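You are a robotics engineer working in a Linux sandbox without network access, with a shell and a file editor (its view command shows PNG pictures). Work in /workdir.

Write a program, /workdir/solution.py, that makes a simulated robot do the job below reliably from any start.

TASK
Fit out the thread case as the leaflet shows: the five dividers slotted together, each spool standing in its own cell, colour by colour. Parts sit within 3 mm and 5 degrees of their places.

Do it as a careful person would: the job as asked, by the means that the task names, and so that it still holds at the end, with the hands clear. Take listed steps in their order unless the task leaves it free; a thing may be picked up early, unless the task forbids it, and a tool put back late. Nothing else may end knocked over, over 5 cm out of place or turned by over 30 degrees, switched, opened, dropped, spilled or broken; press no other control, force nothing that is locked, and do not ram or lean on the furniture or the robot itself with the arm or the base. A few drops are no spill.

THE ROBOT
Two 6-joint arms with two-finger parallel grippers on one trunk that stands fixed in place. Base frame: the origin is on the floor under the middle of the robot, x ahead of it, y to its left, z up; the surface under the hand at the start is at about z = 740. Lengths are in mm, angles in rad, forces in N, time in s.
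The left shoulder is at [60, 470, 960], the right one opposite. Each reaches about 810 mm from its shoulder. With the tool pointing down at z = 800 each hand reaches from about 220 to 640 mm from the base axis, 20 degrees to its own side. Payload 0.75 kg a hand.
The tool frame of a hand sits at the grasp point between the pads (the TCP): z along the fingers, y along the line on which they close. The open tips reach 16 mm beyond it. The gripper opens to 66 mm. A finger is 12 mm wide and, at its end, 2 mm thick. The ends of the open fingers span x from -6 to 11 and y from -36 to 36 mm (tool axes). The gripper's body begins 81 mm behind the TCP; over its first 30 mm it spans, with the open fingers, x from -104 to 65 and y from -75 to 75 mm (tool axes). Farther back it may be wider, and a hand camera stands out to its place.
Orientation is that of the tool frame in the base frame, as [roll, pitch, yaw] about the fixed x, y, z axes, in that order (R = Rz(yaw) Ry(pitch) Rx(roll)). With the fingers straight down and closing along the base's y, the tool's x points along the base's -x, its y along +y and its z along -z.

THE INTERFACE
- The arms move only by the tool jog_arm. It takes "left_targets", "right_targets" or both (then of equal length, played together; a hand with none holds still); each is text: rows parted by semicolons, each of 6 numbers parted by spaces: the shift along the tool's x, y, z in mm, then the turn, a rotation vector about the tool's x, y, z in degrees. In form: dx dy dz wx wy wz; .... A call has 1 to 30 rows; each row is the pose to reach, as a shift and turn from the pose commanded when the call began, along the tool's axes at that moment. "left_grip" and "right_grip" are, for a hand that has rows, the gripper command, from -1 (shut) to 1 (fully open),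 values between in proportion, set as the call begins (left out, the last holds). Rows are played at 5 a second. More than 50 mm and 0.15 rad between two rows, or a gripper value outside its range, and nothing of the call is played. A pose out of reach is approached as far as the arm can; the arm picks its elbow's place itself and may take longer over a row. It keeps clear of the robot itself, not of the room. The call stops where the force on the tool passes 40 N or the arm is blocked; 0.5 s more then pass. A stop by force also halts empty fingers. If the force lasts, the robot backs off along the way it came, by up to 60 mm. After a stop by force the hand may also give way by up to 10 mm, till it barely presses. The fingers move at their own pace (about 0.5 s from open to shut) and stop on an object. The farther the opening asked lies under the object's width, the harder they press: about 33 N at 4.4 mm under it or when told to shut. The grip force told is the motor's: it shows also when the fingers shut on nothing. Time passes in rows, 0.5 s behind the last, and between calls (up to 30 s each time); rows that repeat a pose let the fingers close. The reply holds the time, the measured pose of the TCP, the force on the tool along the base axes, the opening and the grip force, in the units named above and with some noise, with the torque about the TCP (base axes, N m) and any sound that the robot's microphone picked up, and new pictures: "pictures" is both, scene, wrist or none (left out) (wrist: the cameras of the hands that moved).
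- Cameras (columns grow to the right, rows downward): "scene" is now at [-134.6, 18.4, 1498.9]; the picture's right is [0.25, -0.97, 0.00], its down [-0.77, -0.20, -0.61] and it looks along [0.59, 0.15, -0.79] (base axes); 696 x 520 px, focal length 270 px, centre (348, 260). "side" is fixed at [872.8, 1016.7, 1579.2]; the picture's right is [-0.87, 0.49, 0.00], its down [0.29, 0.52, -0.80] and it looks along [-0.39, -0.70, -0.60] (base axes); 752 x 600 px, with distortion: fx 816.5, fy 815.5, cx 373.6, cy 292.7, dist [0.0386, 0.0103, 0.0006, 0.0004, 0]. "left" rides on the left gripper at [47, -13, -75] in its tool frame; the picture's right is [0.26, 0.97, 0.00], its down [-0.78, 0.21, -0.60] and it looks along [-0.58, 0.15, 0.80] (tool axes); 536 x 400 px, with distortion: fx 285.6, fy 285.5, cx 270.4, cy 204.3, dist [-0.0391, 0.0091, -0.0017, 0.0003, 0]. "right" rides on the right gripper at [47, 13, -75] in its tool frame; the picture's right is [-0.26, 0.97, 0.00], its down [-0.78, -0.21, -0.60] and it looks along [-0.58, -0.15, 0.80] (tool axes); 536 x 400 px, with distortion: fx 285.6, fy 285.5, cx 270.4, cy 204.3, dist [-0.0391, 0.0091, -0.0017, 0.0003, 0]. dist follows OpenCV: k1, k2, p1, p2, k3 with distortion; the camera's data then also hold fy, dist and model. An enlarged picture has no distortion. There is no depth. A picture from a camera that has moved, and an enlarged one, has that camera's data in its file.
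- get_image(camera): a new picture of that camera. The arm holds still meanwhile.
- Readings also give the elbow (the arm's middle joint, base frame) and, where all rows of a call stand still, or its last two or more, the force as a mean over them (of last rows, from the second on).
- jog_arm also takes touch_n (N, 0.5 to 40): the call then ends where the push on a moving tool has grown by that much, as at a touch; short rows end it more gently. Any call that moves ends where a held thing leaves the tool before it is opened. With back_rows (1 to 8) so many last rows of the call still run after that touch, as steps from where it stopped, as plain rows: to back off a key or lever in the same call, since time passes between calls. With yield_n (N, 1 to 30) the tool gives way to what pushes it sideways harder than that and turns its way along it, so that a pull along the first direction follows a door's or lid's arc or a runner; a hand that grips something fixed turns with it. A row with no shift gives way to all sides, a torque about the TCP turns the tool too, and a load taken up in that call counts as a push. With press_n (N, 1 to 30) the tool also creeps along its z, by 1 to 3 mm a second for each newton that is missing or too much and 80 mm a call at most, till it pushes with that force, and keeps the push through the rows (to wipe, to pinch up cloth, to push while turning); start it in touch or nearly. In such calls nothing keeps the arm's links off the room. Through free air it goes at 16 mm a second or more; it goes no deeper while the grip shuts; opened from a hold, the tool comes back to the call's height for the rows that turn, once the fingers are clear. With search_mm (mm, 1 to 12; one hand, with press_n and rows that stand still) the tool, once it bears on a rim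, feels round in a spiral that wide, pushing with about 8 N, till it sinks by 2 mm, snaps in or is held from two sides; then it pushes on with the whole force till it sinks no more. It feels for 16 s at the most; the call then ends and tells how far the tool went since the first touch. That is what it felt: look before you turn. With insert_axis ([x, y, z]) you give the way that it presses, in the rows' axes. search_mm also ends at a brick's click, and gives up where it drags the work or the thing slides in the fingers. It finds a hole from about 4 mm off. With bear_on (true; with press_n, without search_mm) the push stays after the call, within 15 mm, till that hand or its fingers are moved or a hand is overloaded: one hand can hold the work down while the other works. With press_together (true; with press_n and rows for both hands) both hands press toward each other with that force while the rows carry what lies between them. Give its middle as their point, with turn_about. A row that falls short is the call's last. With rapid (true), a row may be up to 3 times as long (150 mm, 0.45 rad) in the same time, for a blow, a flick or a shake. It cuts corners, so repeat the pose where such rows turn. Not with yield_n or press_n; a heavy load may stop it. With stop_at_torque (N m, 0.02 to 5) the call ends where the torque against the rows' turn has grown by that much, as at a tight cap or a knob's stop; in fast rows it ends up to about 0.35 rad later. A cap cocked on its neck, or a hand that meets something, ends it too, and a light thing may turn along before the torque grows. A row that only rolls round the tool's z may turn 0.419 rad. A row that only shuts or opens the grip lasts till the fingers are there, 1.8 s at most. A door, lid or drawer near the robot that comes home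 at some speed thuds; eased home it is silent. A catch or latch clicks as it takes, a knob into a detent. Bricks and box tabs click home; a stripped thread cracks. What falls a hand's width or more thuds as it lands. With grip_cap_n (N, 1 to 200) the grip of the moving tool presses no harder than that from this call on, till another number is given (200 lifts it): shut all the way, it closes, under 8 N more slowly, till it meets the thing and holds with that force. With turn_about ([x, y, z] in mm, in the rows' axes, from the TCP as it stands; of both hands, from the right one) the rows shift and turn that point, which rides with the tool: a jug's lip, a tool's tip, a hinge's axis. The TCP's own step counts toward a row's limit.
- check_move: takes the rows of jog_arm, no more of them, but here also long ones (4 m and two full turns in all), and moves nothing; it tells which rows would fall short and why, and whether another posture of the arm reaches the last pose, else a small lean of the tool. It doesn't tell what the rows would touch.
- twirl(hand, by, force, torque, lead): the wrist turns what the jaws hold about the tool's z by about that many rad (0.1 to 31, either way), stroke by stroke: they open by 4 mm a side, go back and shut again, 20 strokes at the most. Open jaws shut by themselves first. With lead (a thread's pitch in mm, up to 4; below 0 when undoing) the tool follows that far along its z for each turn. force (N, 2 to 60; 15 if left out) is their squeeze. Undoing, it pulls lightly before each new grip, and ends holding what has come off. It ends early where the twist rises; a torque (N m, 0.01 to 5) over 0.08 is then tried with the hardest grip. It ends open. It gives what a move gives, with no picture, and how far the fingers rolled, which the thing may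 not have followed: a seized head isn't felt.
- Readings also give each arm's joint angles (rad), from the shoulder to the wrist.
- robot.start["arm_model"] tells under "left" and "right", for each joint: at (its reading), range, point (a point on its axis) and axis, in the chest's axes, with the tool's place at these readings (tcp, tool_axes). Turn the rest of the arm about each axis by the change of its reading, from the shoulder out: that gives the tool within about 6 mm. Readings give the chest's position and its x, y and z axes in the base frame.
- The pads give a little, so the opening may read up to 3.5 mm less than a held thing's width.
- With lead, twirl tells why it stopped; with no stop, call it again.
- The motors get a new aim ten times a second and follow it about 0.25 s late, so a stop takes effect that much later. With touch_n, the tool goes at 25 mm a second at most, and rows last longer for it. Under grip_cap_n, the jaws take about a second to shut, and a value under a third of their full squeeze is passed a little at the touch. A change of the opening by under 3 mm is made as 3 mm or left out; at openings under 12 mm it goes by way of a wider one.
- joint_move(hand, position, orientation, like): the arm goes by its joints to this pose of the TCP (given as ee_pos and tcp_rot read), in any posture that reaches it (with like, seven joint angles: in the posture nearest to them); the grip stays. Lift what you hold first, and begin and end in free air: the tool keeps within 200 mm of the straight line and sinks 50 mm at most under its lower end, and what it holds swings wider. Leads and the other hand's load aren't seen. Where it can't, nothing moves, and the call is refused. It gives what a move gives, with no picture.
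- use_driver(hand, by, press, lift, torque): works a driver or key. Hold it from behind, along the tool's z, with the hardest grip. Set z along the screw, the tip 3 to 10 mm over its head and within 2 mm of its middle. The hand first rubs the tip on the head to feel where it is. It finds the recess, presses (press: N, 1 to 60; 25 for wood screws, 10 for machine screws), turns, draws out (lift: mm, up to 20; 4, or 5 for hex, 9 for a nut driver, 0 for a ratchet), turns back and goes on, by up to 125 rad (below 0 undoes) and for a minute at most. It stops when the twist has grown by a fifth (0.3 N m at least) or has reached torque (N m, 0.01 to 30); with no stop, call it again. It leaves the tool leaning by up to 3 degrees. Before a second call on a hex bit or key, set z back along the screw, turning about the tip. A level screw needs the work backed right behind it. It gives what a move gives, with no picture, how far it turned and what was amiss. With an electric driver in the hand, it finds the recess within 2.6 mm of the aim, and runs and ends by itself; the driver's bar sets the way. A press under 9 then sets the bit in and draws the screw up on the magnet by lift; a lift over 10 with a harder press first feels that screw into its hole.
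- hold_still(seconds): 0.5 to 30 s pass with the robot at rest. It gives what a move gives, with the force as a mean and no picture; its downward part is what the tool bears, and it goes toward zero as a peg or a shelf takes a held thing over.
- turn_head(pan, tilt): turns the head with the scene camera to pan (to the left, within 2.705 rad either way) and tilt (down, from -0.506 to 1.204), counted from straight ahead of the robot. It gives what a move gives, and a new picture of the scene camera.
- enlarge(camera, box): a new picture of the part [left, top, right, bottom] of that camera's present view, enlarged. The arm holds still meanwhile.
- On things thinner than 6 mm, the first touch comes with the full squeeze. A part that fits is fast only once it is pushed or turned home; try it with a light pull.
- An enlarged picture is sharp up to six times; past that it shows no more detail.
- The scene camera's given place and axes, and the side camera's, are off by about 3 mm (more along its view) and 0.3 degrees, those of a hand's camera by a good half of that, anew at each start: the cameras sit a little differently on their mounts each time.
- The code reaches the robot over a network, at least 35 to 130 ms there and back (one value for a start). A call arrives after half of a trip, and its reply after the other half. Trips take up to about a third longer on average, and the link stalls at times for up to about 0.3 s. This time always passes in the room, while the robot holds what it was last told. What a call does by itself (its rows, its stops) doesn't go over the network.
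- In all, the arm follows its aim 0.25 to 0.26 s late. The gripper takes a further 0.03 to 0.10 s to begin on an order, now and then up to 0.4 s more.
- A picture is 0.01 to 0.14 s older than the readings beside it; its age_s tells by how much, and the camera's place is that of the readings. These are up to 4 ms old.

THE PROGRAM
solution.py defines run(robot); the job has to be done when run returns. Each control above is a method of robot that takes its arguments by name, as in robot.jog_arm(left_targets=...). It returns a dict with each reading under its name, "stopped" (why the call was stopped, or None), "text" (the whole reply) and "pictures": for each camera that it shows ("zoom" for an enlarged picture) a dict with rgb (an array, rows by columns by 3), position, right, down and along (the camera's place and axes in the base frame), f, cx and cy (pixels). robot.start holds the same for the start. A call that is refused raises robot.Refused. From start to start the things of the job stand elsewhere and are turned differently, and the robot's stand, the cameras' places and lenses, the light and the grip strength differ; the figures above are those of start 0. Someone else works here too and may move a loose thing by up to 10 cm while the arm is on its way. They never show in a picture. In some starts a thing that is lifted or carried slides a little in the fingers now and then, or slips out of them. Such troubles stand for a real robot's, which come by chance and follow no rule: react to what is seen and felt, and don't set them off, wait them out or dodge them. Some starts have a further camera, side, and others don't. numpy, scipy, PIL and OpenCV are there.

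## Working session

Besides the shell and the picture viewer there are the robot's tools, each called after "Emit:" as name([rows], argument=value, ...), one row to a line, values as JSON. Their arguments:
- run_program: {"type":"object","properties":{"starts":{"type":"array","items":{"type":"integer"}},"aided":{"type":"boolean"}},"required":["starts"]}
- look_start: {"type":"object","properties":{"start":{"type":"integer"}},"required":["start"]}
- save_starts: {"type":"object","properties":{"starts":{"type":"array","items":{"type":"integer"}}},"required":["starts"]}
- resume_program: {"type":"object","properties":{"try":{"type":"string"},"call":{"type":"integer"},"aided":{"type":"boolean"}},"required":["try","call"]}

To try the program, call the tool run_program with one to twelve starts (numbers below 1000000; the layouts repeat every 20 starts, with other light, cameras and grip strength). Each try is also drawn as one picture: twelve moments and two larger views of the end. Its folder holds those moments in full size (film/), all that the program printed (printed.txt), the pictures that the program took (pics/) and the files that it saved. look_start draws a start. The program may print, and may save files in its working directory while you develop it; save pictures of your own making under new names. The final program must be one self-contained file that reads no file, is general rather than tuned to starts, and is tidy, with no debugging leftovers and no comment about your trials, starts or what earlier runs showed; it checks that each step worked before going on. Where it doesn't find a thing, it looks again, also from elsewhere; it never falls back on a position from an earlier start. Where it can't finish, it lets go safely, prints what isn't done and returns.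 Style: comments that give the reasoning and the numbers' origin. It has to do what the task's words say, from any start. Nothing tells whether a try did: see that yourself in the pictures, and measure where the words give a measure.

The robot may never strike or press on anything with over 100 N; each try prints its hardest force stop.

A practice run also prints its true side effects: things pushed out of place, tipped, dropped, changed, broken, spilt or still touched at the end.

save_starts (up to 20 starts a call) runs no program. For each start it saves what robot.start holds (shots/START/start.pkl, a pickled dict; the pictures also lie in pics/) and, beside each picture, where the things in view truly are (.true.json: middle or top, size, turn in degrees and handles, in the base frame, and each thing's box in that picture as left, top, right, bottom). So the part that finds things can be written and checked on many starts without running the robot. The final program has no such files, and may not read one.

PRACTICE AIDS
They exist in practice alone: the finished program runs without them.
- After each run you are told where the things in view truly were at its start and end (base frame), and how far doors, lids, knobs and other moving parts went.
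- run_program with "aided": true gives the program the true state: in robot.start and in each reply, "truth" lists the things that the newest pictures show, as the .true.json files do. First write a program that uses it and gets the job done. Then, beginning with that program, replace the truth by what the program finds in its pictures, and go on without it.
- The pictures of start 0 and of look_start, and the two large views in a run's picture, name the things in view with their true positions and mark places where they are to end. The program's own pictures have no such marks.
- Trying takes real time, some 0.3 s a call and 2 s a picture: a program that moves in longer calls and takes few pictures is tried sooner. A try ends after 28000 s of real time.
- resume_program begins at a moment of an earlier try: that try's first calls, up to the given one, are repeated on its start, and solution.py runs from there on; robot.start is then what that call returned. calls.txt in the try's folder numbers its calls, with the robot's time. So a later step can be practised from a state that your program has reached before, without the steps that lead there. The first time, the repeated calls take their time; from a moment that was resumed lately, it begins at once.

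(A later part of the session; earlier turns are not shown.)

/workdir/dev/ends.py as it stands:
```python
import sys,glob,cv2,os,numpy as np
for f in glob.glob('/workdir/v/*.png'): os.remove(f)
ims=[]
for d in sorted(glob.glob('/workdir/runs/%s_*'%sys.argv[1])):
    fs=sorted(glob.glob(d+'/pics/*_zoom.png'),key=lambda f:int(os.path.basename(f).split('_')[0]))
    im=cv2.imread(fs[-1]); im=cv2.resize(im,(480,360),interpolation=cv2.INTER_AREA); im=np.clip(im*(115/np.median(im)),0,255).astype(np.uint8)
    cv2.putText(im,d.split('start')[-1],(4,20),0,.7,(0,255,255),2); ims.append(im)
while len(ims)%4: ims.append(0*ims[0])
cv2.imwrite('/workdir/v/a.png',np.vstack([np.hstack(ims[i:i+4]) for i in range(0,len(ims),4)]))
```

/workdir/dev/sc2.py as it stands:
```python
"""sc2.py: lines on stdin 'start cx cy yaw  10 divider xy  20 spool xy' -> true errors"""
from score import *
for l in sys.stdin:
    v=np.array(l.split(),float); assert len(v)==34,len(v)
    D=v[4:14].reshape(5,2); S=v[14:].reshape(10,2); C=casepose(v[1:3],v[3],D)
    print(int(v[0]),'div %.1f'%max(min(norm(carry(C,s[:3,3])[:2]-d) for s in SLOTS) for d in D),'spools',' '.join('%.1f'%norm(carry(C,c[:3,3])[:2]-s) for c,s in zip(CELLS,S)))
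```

Emit:
run_program(starts=[700,701,702,703,704,705,706,707,708,709])

```text
start 700: the program ran to its end; ended at 1351 s after 940 calls; force stops 0; side effects: none; picture: runs/032_start700/film.png
truly, at the start (base frame, mm): thread case middle [420.0, 64.0, 761.0], turned 37.0 degrees; long divider middle [400.0, 438.0, 763.0], turned 13.0 degrees; long divider middle [432.0, 297.0, 763.0], turned 13.0 degrees; short divider middle [408.0, 403.0, 763.0], turned 13.0 degrees; short divider middle [416.0, 368.0, 763.0], turned 13.0 degrees; short divider middle [424.0, 332.0, 763.0], turned 13.0 degrees; cotton spool middle [434.0, -250.0, 778.0], turned -90.0 degrees; cotton spool middle [277.0, -333.0, 778.0], turned 31.0 degrees; cotton spool middle [532.0, -163.0, 778.0], turned -9.0 degrees; cotton spool middle [366.0, -250.0, 778.0], turned -90.0 degrees; cotton spool middle [502.0, -318.0, 778.0], turned -90.0 degrees; cotton spool middle [213.0, -159.0, 757.0], turned 89.0 degrees; cotton spool middle [366.0, -318.0, 778.0], turned -90.0 degrees; cotton spool middle [502.0, -250.0, 778.0], turned -90.0 degrees; cotton spool middle [366.0, -182.0, 778.0], turned -90.0 degrees; cotton spool middle [434.0, -182.0, 778.0], turned -90.0 degrees
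truly, at the end (base frame, mm): thread case middle [404.0, 81.0, 761.0], turned 34.0 degrees; long divider middle [384.0, 110.0, 767.0], turned -146.0 degrees; long divider middle [413.0, 67.0, 767.0], turned -146.0 degrees; short divider middle [399.0, 89.0, 767.0], turned -56.0 degrees; short divider middle [356.0, 60.0, 767.0], turned -56.0 degrees; short divider middle [442.0, 118.0, 767.0], turned -56.0 degrees; cotton spool middle [305.0, 88.0, 782.0], turned 14.0 degrees; cotton spool middle [349.0, 117.0, 782.0], turned -15.0 degrees; cotton spool middle [391.0, 145.0, 782.0], turned 96.0 degrees; cotton spool middle [435.0, 175.0, 782.0], turned 15.0 degrees; cotton spool middle [334.0, 45.0, 782.0], turned 24.0 degrees; cotton spool middle [377.0, 74.0, 782.0], turned 19.0 degrees; cotton spool middle [421.0, 103.0, 782.0], turned 94.0 degrees; cotton spool middle [464.0, 132.0, 782.0], turned 4.0 degrees; cotton spool middle [364.0, 3.0, 782.0], turned 54.0 degrees; cotton spool middle [406.0, 31.0, 782.0], turned 60.0 degrees

start 701: the program ran to its end; ended at 1194 s after 837 calls; force stops 0; side effects: none; picture: runs/032_start701/film.png
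truly, at the start (base frame, mm): thread case middle [373.0, 58.0, 761.0], turned -18.0 degrees; long divider middle [466.0, 481.0, 763.0], turned -22.0 degrees; long divider middle [412.0, 348.0, 763.0], turned -22.0 degrees; short divider middle [453.0, 448.0, 763.0], turned -22.0 degrees; short divider middle [439.0, 415.0, 763.0], turned -22.0 degrees; short divider middle [426.0, 381.0, 763.0], turned -22.0 degrees; cotton spool middle [434.0, -200.0, 778.0], turned -90.0 degrees; cotton spool middle [298.0, -268.0, 778.0], turned -90.0 degrees; cotton spool middle [536.0, -136.0, 778.0], turned -115.0 degrees; cotton spool middle [366.0, -200.0, 778.0], turned -90.0 degrees; cotton spool middle [592.0, -270.0, 770.0], turned -63.0 degrees; cotton spool middle [298.0, -132.0, 778.0], turned -90.0 degrees; cotton spool middle [366.0, -268.0, 778.0], turned -90.0 degrees; cotton spool middle [502.0, -200.0, 778.0], turned -90.0 degrees; cotton spool middle [366.0, -132.0, 778.0], turned -90.0 degrees; cotton spool middle [434.0, -132.0, 778.0], turned -90.0 degrees
truly, at the end (base frame, mm): thread case middle [388.0, 61.0, 761.0], turned -18.0 degrees; long divider middle [399.0, 94.0, 767.0], turned -18.0 degrees; long divider middle [383.0, 45.0, 767.0], turned -18.0 degrees; short divider middle [342.0, 86.0, 767.0], turned -108.0 degrees; short divider middle [391.0, 70.0, 767.0], turned -108.0 degrees; short divider middle [441.0, 53.0, 767.0], turned -108.0 degrees; cotton spool middle [334.0, 144.0, 782.0], turned -158.0 degrees; cotton spool middle [382.0, 127.0, 782.0], turned -109.0 degrees; cotton spool middle [432.0, 111.0, 782.0], turned -143.0 degrees; cotton spool middle [483.0, 94.0, 782.0], turned 82.0 degrees; cotton spool middle [318.0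, 94.0, 782.0], turned -12.0 degrees; cotton spool middle [366.0, 79.0, 782.0], turned -39.0 degrees; cotton spool middle [417.0, 61.0, 782.0], turned -9.0 degrees; cotton spool middle [466.0, 45.0, 782.0], turned 41.0 degrees; cotton spool middle [301.0, 45.0, 782.0], turned -68.0 degrees; cotton spool middle [350.0, 28.0, 782.0], turned 82.0 degrees

start 702: the program ran to its end; ended at 1162 s after 858 calls; force stops 0; side effects: none; picture: runs/032_start702/film.png
truly, at the start (base frame, mm): thread case middle [427.0, 96.0, 761.0], turned 177.0 degrees; long divider middle [430.0, 446.0, 763.0], turned 32.0 degrees; long divider middle [506.0, 324.0, 763.0], turned 32.0 degrees; short divider middle [449.0, 416.0, 763.0], turned 32.0 degrees; short divider middle [468.0, 385.0, 763.0], turned 32.0 degrees; short divider middle [487.0, 355.0, 763.0], turned 32.0 degrees; cotton spool middle [481.0, -201.0, 778.0], turned -87.0 degrees; cotton spool middle [349.0, -276.0, 778.0], turned -87.0 degrees; cotton spool middle [575.0, -97.0, 778.0], turned 140.0 degrees; cotton spool middle [413.0, -205.0, 778.0], turned -87.0 degrees; cotton spool middle [553.0, -265.0, 778.0], turned -87.0 degrees; cotton spool middle [347.0, -113.0, 778.0], turned 39.0 degrees; cotton spool middle [417.0, -273.0, 778.0], turned -87.0 degrees; cotton spool middle [549.0, -198.0, 778.0], turned -87.0 degrees; cotton spool middle [410.0, -137.0, 778.0], turned -87.0 degrees; cotton spool middle [478.0, -133.0, 778.0], turned -87.0 degrees
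truly, at the end (base frame, mm): thread case middle [422.0, 102.0, 761.0], turned 177.0 degrees; long divider middle [423.0, 119.0, 767.0], turned -3.0 degrees; long divider middle [420.0, 67.0, 767.0], turned 177.0 degrees; short divider middle [370.0, 96.0, 767.0], turned -93.0 degrees; short divider middle [422.0, 92.0, 767.0], turned -93.0 degrees; short divider middle [474.0, 90.0, 767.0], turned 87.0 degrees; cotton spool middle [496.0, 36.0, 782.0], turned 40.0 degrees; cotton spool middle [445.0, 40.0, 782.0], turned 30.0 degrees; cotton spool middle [391.0, 43.0, 782.0], turned 157.0 degrees; cotton spool middle [341.0, 44.0, 782.0], turned -10.0 degrees; cotton spool middle [500.0, 89.0, 782.0], turned -80.0 degrees; cotton spool middle [448.0, 91.0, 782.0], turned 156.0 degrees; cotton spool middle [397.0, 94.0, 782.0], turned 175.0 degrees; cotton spool middle [343.0, 98.0, 782.0], turned -11.0 degrees; cotton spool middle [501.0, 140.0, 782.0], turned -80.0 degrees; cotton spool middle [451.0, 144.0, 782.0], turned -70.0 degrees

start 703: the program ran to its end; ended at 1482 s after 1041 calls; force stops 0; side effects: none; picture: runs/032_start703/film.png
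truly, at the start (base frame, mm): thread case middle [492.0, 55.0, 761.0], turned 59.0 degrees; long divider middle [382.0, 391.0, 763.0], turned 0.0 degrees; long divider middle [381.0, 247.0, 763.0], turned 0.0 degrees; short divider middle [382.0, 355.0, 763.0], turned 0.0 degrees; short divider middle [381.0, 319.0, 763.0], turned 0.0 degrees; short divider middle [381.0, 283.0, 763.0], turned 0.0 degrees; cotton spool middle [484.0, -250.0, 778.0], turned -90.0 degrees; cotton spool middle [347.0, -340.0, 778.0], turned 24.0 degrees; cotton spool middle [577.0, -181.0, 778.0], turned -65.0 degrees; cotton spool middle [416.0, -250.0, 778.0], turned -90.0 degrees; cotton spool middle [552.0, -318.0, 778.0], turned -90.0 degrees; cotton spool middle [348.0, -93.0, 757.0], turned 7.0 degrees; cotton spool middle [416.0, -318.0, 778.0], turned -90.0 degrees; cotton spool middle [552.0, -250.0, 778.0], turned -90.0 degrees; cotton spool middle [416.0, -182.0, 778.0], turned -90.0 degrees; cotton spool middle [490.0, -148.0, 778.0], turned -63.0 degrees
truly, at the end (base frame, mm): thread case middle [475.0, 56.0, 761.0], turned 58.0 degrees; long divider middle [445.0, 75.0, 767.0], turned -122.0 degrees; long divider middle [489.0, 47.0, 767.0], turned -122.0 degrees; short divider middle [495.0, 105.0, 767.0], turned -32.0 degrees; short divider middle [467.0, 62.0, 767.0], turned -32.0 degrees; short divider middle [439.0, 18.0, 767.0], turned -32.0 degrees; cotton spool middle [382.0, 23.0, 782.0], turned 128.0 degrees; cotton spool middle [409.0, 67.0, 782.0], turned -108.0 degrees; cotton spool middle [438.0, 111.0, 782.0], turned -47.0 degrees; cotton spool middle [464.0, 156.0, 782.0], turned -57.0 degrees; cotton spool middle [425.0, -4.0, 782.0], turned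 -122.0 degrees; cotton spool middle [454.0, 40.0, 782.0], turned -155.0 degrees; cotton spool middle [480.0, 84.0, 782.0], turned -103.0 degrees; cotton spool middle [509.0, 127.0, 782.0], turned -22.0 degrees; cotton spool middle [469.0, -33.0, 782.0], turned -74.0 degrees; cotton spool middle [497.0, 12.0, 782.0], turned 65.0 degrees
While trying to stand the green spool in its cell: the green spool is not where it was expected

start 704: the program ran to its end; ended at 1160 s after 837 calls; force stops 0; side effects: none; picture: runs/032_start704/film.png
truly, at the start (base frame, mm): thread case middle [554.0, -24.0, 761.0], turned -100.0 degrees; long divider middle [507.0, 339.0, 763.0], turned -16.0 degrees; long divider middle [468.0, 201.0, 763.0], turned -16.0 degrees; short divider middle [498.0, 305.0, 763.0], turned -16.0 degrees; short divider middle [488.0, 270.0, 763.0], turned -16.0 degrees; short divider middle [478.0, 235.0, 763.0], turned -16.0 degrees; cotton spool middle [534.0, -350.0, 778.0], turned -90.0 degrees; cotton spool middle [398.0, -418.0, 778.0], turned -90.0 degrees; cotton spool middle [601.0, -254.0, 778.0], turned -7.0 degrees; cotton spool middle [466.0, -350.0, 778.0], turned -90.0 degrees; cotton spool middle [620.0, -416.0, 778.0], turned -90.0 degrees; cotton spool middle [389.0, -256.0, 778.0], turned 30.0 degrees; cotton spool middle [466.0, -418.0, 778.0], turned -90.0 degrees; cotton spool middle [602.0, -350.0, 778.0], turned -90.0 degrees; cotton spool middle [467.0, -282.0, 778.0], turned -90.0 degrees; cotton spool middle [535.0, -282.0, 778.0], turned -90.0 degrees
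truly, at the end (base frame, mm): thread case middle [520.0, -18.0, 761.0], turned -81.0 degrees; long divider middle [503.0, -20.0, 767.0], turned -81.0 degrees; long divider middle [554.0, -13.0, 767.0], turned -81.0 degrees; short divider middle [521.0, 35.0, 767.0], turned 9.0 degrees; short divider middle [529.0, -16.0, 767.0], turned 9.0 degrees; short divider middle [537.0, -68.0, 767.0], turned 9.0 degrees; cotton spool middle [568.0, 68.0, 782.0], turned 38.0 degrees; cotton spool middle [575.0, 18.0, 782.0], turned -142.0 degrees; cotton spool middle [585.0, -34.0, 782.0], turned 92.0 degrees; cotton spool middle [592.0, -85.0, 782.0], turned 178.0 degrees; cotton spool middle [516.0, 59.0, 782.0], turned 28.0 degrees; cotton spool middle [525.0, 9.0, 782.0], turned -51.0 degrees; cotton spool middle [533.0, -41.0, 782.0], turned 38.0 degrees; cotton spool middle [540.0, -94.0, 782.0], turned 29.0 degrees; cotton spool middle [466.0, 53.0, 782.0], turned 49.0 degrees; cotton spool middle [473.0, 1.0, 782.0], turned 29.0 degrees

start 705: the program ran to its end; ended at 1084 s after 746 calls; force stops 0; side effects: none; picture: runs/032_start705/film.png
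truly, at the start (base frame, mm): thread case middle [414.0, 61.0, 761.0], turned 103.0 degrees; long divider middle [439.0, 429.0, 763.0], turned -21.0 degrees; long divider middle [387.0, 295.0, 763.0], turned -21.0 degrees; short divider middle [426.0, 396.0, 763.0], turned -21.0 degrees; short divider middle [413.0, 362.0, 763.0], turned -21.0 degrees; short divider middle [400.0, 328.0, 763.0], turned -21.0 degrees; cotton spool middle [434.0, -250.0, 778.0], turned -90.0 degrees; cotton spool middle [281.0, -345.0, 778.0], turned 102.0 degrees; cotton spool middle [499.0, -149.0, 778.0], turned 167.0 degrees; cotton spool middle [366.0, -250.0, 778.0], turned -90.0 degrees; cotton spool middle [678.0, -248.0, 770.0], turned -45.0 degrees; cotton spool middle [289.0, -171.0, 778.0], turned 125.0 degrees; cotton spool middle [366.0, -318.0, 778.0], turned -90.0 degrees; cotton spool middle [536.0, -244.0, 778.0], turned -85.0 degrees; cotton spool middle [366.0, -182.0, 778.0], turned -90.0 degrees; cotton spool middle [434.0, -182.0, 778.0], turned -90.0 degrees
truly, at the end (base frame, mm): thread case middle [413.0, 63.0, 761.0], turned 103.0 degrees; long divider middle [379.0, 55.0, 767.0], turned -77.0 degrees; long divider middle [429.0, 67.0, 767.0], turned -77.0 degrees; short divider middle [392.0, 111.0, 767.0], turned 13.0 degrees; short divider middle [404.0, 61.0, 767.0], turned 13.0 degrees; short divider middle [416.0, 10.0, 767.0], turned 13.0 degrees; cotton spool middle [370.0, -28.0, 782.0], turned -58.0 degrees; cotton spool middle [359.0, 23.0, 782.0], turned -115.0 degrees; cotton spool middle [347.0, 76.0, 782.0], turned -99.0 degrees; cotton spool middle [337.0, 126.0, 782.0], turned -157.0 degrees; cotton spool middle [422.0, -14.0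, 782.0], turned -53.0 degrees; cotton spool middle [409.0, 37.0, 782.0], turned -143.0 degrees; cotton spool middle [398.0, 86.0, 782.0], turned -57.0 degrees; cotton spool middle [387.0, 138.0, 782.0], turned 178.0 degrees; cotton spool middle [472.0, -3.0, 782.0], turned 23.0 degrees; cotton spool middle [460.0, 47.0, 782.0], turned -47.0 degrees

start 706: the program ran to its end; ended at 1308 s after 938 calls; force stops 0; side effects: none; picture: runs/032_start706/film.png
truly, at the start (base frame, mm): thread case middle [365.0, 48.0, 761.0], turned 31.0 degrees; long divider middle [385.0, 423.0, 763.0], turned 10.0 degrees; long divider middle [410.0, 281.0, 763.0], turned 10.0 degrees; short divider middle [391.0, 388.0, 763.0], turned 10.0 degrees; short divider middle [397.0, 352.0, 763.0], turned 10.0 degrees; short divider middle [403.0, 317.0, 763.0], turned 10.0 degrees; cotton spool middle [382.0, -250.0, 778.0], turned -81.0 degrees; cotton spool middle [258.0, -337.0, 778.0], turned -81.0 degrees; cotton spool middle [475.0, -161.0, 778.0], turned -177.0 degrees; cotton spool middle [315.0, -260.0, 778.0], turned -81.0 degrees; cotton spool middle [460.0, -307.0, 778.0], turned -81.0 degrees; cotton spool middle [238.0, -203.0, 778.0], turned -81.0 degrees; cotton spool middle [325.0, -327.0, 778.0], turned -81.0 degrees; cotton spool middle [453.0, -229.0, 778.0], turned -149.0 degrees; cotton spool middle [305.0, -193.0, 778.0], turned -81.0 degrees; cotton spool middle [372.0, -182.0, 778.0], turned -81.0 degrees
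truly, at the end (base frame, mm): thread case middle [361.0, 55.0, 761.0], turned 31.0 degrees; long divider middle [343.0, 85.0, 767.0], turned -149.0 degrees; long divider middle [370.0, 40.0, 767.0], turned -149.0 degrees; short divider middle [312.0, 36.0, 767.0], turned 121.0 degrees; short divider middle [357.0, 62.0, 767.0], turned -59.0 degrees; short divider middle [401.0, 90.0, 767.0], turned -59.0 degrees; cotton spool middle [262.0, 67.0, 782.0], turned -82.0 degrees; cotton spool middle [308.0, 94.0, 782.0], turned 75.0 degrees; cotton spool middle [353.0, 122.0, 782.0], turned -46.0 degrees; cotton spool middle [396.0, 147.0, 782.0], turned -130.0 degrees; cotton spool middle [290.0, 22.0, 782.0], turned -161.0 degrees; cotton spool middle [335.0, 48.0, 782.0], turned -130.0 degrees; cotton spool middle [378.0, 76.0, 782.0], turned -20.0 degrees; cotton spool middle [423.0, 105.0, 782.0], turned -7.0 degrees; cotton spool middle [316.0, -22.0, 782.0], turned -50.0 degrees; cotton spool middle [362.0, 6.0, 782.0], turned 59.0 degrees
While trying to slot in long divider 1: the long divider does not go into its grooves
While trying to slot in short divider 5: the left arm was stopped (stopped in row 8 (left hand): the held thing left the tool; the commanded pose is now the measured one)
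While trying to stand the red spool in its cell: the fingers closed to 0.0 mm on the red spool

start 707: the program ran to its end; ended at 1432 s after 952 calls; force stops 0; side effects: none; picture: runs/032_start707/film.png
truly, at the start (base frame, mm): thread case middle [415.0, -128.0, 761.0], turned -99.0 degrees; long divider middle [365.0, 273.0, 763.0], turned 25.0 degrees; long divider middle [426.0, 142.0, 763.0], turned 25.0 degrees; short divider middle [380.0, 240.0, 763.0], turned 25.0 degrees; short divider middle [395.0, 208.0, 763.0], turned 25.0 degrees; short divider middle [411.0, 175.0, 763.0], turned 25.0 degrees; cotton spool middle [430.0, -405.0, 778.0], turned -91.0 degrees; cotton spool middle [206.0, -491.0, 757.0], turned 87.0 degrees; cotton spool middle [500.0, -339.0, 778.0], turned -91.0 degrees; cotton spool middle [362.0, -404.0, 778.0], turned -91.0 degrees; cotton spool middle [497.0, -475.0, 778.0], turned -91.0 degrees; cotton spool middle [263.0, -330.0, 778.0], turned 74.0 degrees; cotton spool middle [361.0, -472.0, 778.0], turned -91.0 degrees; cotton spool middle [498.0, -407.0, 778.0], turned -91.0 degrees; cotton spool middle [364.0, -336.0, 778.0], turned -91.0 degrees; cotton spool middle [436.0, -305.0, 778.0], turned 2.0 degrees
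truly, at the end (base frame, mm): thread case middle [405.0, -118.0, 761.0], turned -99.0 degrees; long divider middle [388.0, -116.0, 767.0], turned -99.0 degrees; long divider middle [439.0, -124.0, 767.0], turned 81.0 degrees; short divider middle [422.0, -68.0, 767.0], turned 171.0 degrees; short divider middle [413.0, -119.0, 767.0], turned 171.0 degrees; short divider middle [405.0, -171.0, 767.0], turned 171.0 degrees; cotton spool middle [476.0, -52.0, 782.0], turned 17.0 degrees; cotton spool middle [469.0, -102.0, 782.0], turned 36.0 degrees; cotton spool middle [461.0, -153.0, 782.0], turned 119.0 degrees; cotton spool middle [451.0, -204.0, 782.0], turned -81.0 degrees; cotton spool middle [426.0, -43.0, 782.0], turned 60.0 degrees; cotton spool middle [417.0, -94.0, 782.0], turned 75.0 degrees; cotton spool middle [409.0, -146.0, 782.0], turned 48.0 degrees; cotton spool middle [401.0, -197.0, 782.0], turned 150.0 degrees; cotton spool middle [375.0, -34.0, 782.0], turned 0.0 degrees; cotton spool middle [366.0, -86.0, 782.0], turned -127.0 degrees
While trying to slot in short divider 3: the right arm was stopped (stopped in row 5 (right hand): the held thing left the tool; the commanded pose is now the measured one)
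While trying to stand the yellow spool in its cell: the right arm was stopped (stopped in row 5 (right hand): the held thing left the tool; the commanded pose is now the measured one)

start 708: the program ran to its end; ended at 1065 s after 809 calls; force stops 0; side effects: none; picture: runs/032_start708/film.png
truly, at the start (base frame, mm): thread case middle [487.0, -47.0, 761.0], turned 60.0 degrees; long divider middle [425.0, 305.0, 763.0], turned 5.0 degrees; long divider middle [437.0, 161.0, 763.0], turned 5.0 degrees; short divider middle [428.0, 269.0, 763.0], turned 5.0 degrees; short divider middle [431.0, 233.0, 763.0], turned 5.0 degrees; short divider middle [434.0, 197.0, 763.0], turned 5.0 degrees; cotton spool middle [484.0, -350.0, 778.0], turned -90.0 degrees; cotton spool middle [333.0, -503.0, 757.0], turned 4.0 degrees; cotton spool middle [542.0, -249.0, 778.0], turned -17.0 degrees; cotton spool middle [416.0, -350.0, 778.0], turned -90.0 degrees; cotton spool middle [691.0, -417.0, 770.0], turned 26.0 degrees; cotton spool middle [354.0, -275.0, 778.0], turned -128.0 degrees; cotton spool middle [411.0, -449.0, 778.0], turned 117.0 degrees; cotton spool middle [571.0, -357.0, 778.0], turned 151.0 degrees; cotton spool middle [416.0, -282.0, 778.0], turned -90.0 degrees; cotton spool middle [484.0, -282.0, 778.0], turned -90.0 degrees
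truly, at the end (base frame, mm): thread case middle [476.0, -39.0, 761.0], turned 68.0 degrees; long divider middle [443.0, -26.0, 767.0], turned -112.0 degrees; long divider middle [492.0, -45.0, 767.0], turned -112.0 degrees; short divider middle [486.0, 13.0, 767.0], turned -22.0 degrees; short divider middle [467.0, -35.0, 767.0], turned -22.0 degrees; short divider middle [448.0, -84.0, 767.0], turned -22.0 degrees; cotton spool middle [389.0, -89.0, 782.0], turned 58.0 degrees; cotton spool middle [409.0, -40.0, 782.0], turned 107.0 degrees; cotton spool middle [427.0, 7.0, 782.0], turned 72.0 degrees; cotton spool middle [448.0, 57.0, 782.0], turned 29.0 degrees; cotton spool middle [438.0, -109.0, 782.0], turned 134.0 degrees; cotton spool middle [458.0, -60.0, 782.0], turned 31.0 degrees; cotton spool middle [477.0, -12.0, 782.0], turned -104.0 degrees; cotton spool middle [497.0, 37.0, 782.0], turned -61.0 degrees; cotton spool middle [486.0, -127.0, 782.0], turned 88.0 degrees; cotton spool middle [506.0, -79.0, 782.0], turned -2.0 degrees

start 709: the program ran to its end; ended at 1369 s after 962 calls; force stops 0; side effects: none; picture: runs/032_start709/film.png
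truly, at the start (base frame, mm): thread case middle [441.0, -28.0, 761.0], turned -15.0 degrees; long divider middle [457.0, 314.0, 763.0], turned -19.0 degrees; long divider middle [411.0, 178.0, 763.0], turned -19.0 degrees; short divider middle [446.0, 280.0, 763.0], turned -19.0 degrees; short divider middle [434.0, 246.0, 763.0], turned -19.0 degrees; short divider middle [422.0, 212.0, 763.0], turned -19.0 degrees; cotton spool middle [434.0, -350.0, 778.0], turned -90.0 degrees; cotton spool middle [291.0, -448.0, 778.0], turned -157.0 degrees; cotton spool middle [589.0, -293.0, 757.0], turned -94.0 degrees; cotton spool middle [366.0, -350.0, 778.0], turned -90.0 degrees; cotton spool middle [502.0, -418.0, 778.0], turned -90.0 degrees; cotton spool middle [270.0, -255.0, 778.0], turned 92.0 degrees; cotton spool middle [366.0, -418.0, 778.0], turned -90.0 degrees; cotton spool middle [502.0, -350.0, 778.0], turned -90.0 degrees; cotton spool middle [366.0, -282.0, 778.0], turned -90.0 degrees; cotton spool middle [434.0, -282.0, 778.0], turned -90.0 degrees
truly, at the end (base frame, mm): thread case middle [430.0, -16.0, 761.0], turned -15.0 degrees; long divider middle [439.0, 17.0, 767.0], turned -15.0 degrees; long divider middle [425.0, -33.0, 767.0], turned -15.0 degrees; short divider middle [382.0, 6.0, 767.0], turned -105.0 degrees; short divider middle [432.0, -8.0, 767.0], turned -105.0 degrees; short divider middle [482.0, -21.0, 767.0], turned -105.0 degrees; cotton spool middle [370.0, 63.0, 782.0], turned 55.0 degrees; cotton spool middle [419.0, 50.0, 782.0], turned -42.0 degrees; cotton spool middle [471.0, 36.0, 782.0], turned 143.0 degrees; cotton spool middle [521.0, 23.0, 782.0], turned 35.0 degrees; cotton spool middle [356.0, 12.0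, 782.0], turned 127.0 degrees; cotton spool middle [407.0, -1.0, 782.0], turned 177.0 degrees; cotton spool middle [456.0, -15.0, 782.0], turned 36.0 degrees; cotton spool middle [508.0, -28.0, 782.0], turned 5.0 degrees; cotton spool middle [342.0, -37.0, 782.0], turned 5.0 degrees; cotton spool middle [393.0, -51.0, 782.0], turned 95.0 degrees
While trying to stand the teal spool in its cell: the teal spool is not where it was expected
```

```bash
cd /workdir
cd dev; cat > e032.txt <<'E'
700 404 81 34 384 110 413 67 399 89 356 60 442 118 305 88 349 117 391 145 435 175 334 45 377 74 421 103 464 132 364 3 406 31
701 388 61 -18 399 94 383 45 342 86 391 70 441 53 334 144 382 127 432 111 483 94 318 94 366 79 417 61 466 45 301 45 350 28
702 422 102 177 423 119 420 67 370 96 422 92 474 90 496 36 445 40 391 43 341 44 500 89 448 91 397 94 343 98 501 140 451 144
703 475 56 58 445 75 489 47 495 105 467 62 439 18 382 23 409 67 438 111 464 156 425 -4 454 40 480 84 509 127 469 -33 497 12
704 520 -18 -81 503 -20 554 -13 521 35 529 -16 537 -68 568 68 575 18 585 -34 592 -85 516 59 525 9 533 -41 540 -94 466 53 473 1
705 413 63 103 379 55 429 67 392 111 404 61 416 10 370 -28 359 23 347 76 337 126 422 -14 409 37 398 86 387 138 472 -3 460 47
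706 361 55 31 343 85 370 40 312 36 357 62 401 90 262 67 308 94 353 122 396 147 290 22 335 48 378 76 423 105 316 -22 362 6
707 405 -118 -99 388 -116 439 -124 422 -68 413 -119 405 -171 476 -52 469 -102 461 -153 451 -204 426 -43 417 -94 409 -146 401 -197 375 -34 366 -86
708 476 -39 68 443 -26 492 -45 486 13 467 -35 448 -84 389 -89 409 -40 427 7 448 57 438 -109 458 -60 477 -12 497 37 486 -127 506 -79
709 430 -16 -15 439 17 425 -33 382 6 432 -8 482 -21 370 63 419 50 471 36 521 23 356 12 407 -1 456 -15 508 -28 342 -37 393 -51
E
python3 sc2.py < e032.txt; cd ..; python3 dev/ends.py 032
```

```text
700 div 0.5 spools 0.2 0.8 1.4 0.7 0.2 0.3 0.6 0.6 1.3 0.4
701 div 0.6 spools 1.0 0.6 0.1 1.7 1.0 1.4 1.3 0.9 0.5 0.3
702 div 0.9 spools 1.0 0.5 2.0 1.2 0.6 0.6 1.3 1.2 1.5 0.8
703 div 0.8 spools 0.6 0.3 0.9 1.4 0.8 1.1 1.3 0.2 0.6 0.6
704 div 0.7 spools 0.6 1.5 0.8 0.6 1.8 0.3 1.2 0.9 0.7 0.5
705 div 0.5 spools 1.6 0.8 1.8 1.7 1.1 1.8 0.2 1.4 0.6 0.7
706 div 0.8 spools 0.9 0.6 1.8 0.6 0.5 1.4 0.8 2.1 0.6 1.6
707 div 0.8 spools 1.8 0.1 0.5 1.7 0.5 0.7 0.9 0.5 0.5 0.5
708 div 0.6 spools 1.2 0.6 1.9 0.8 1.2 0.5 0.7 0.8 0.8 0.1
709 div 0.5 spools 0.4 1.7 0.3 0.8 1.0 0.1 1.3 0.6 1.4 0.5
```

View /workdir/v/a.png

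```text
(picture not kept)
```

```bash
cd /workdir; cmp solution.py dev/sol_026.py && echo same; ls runs | tail -1
```

```text
same
032_start709
```

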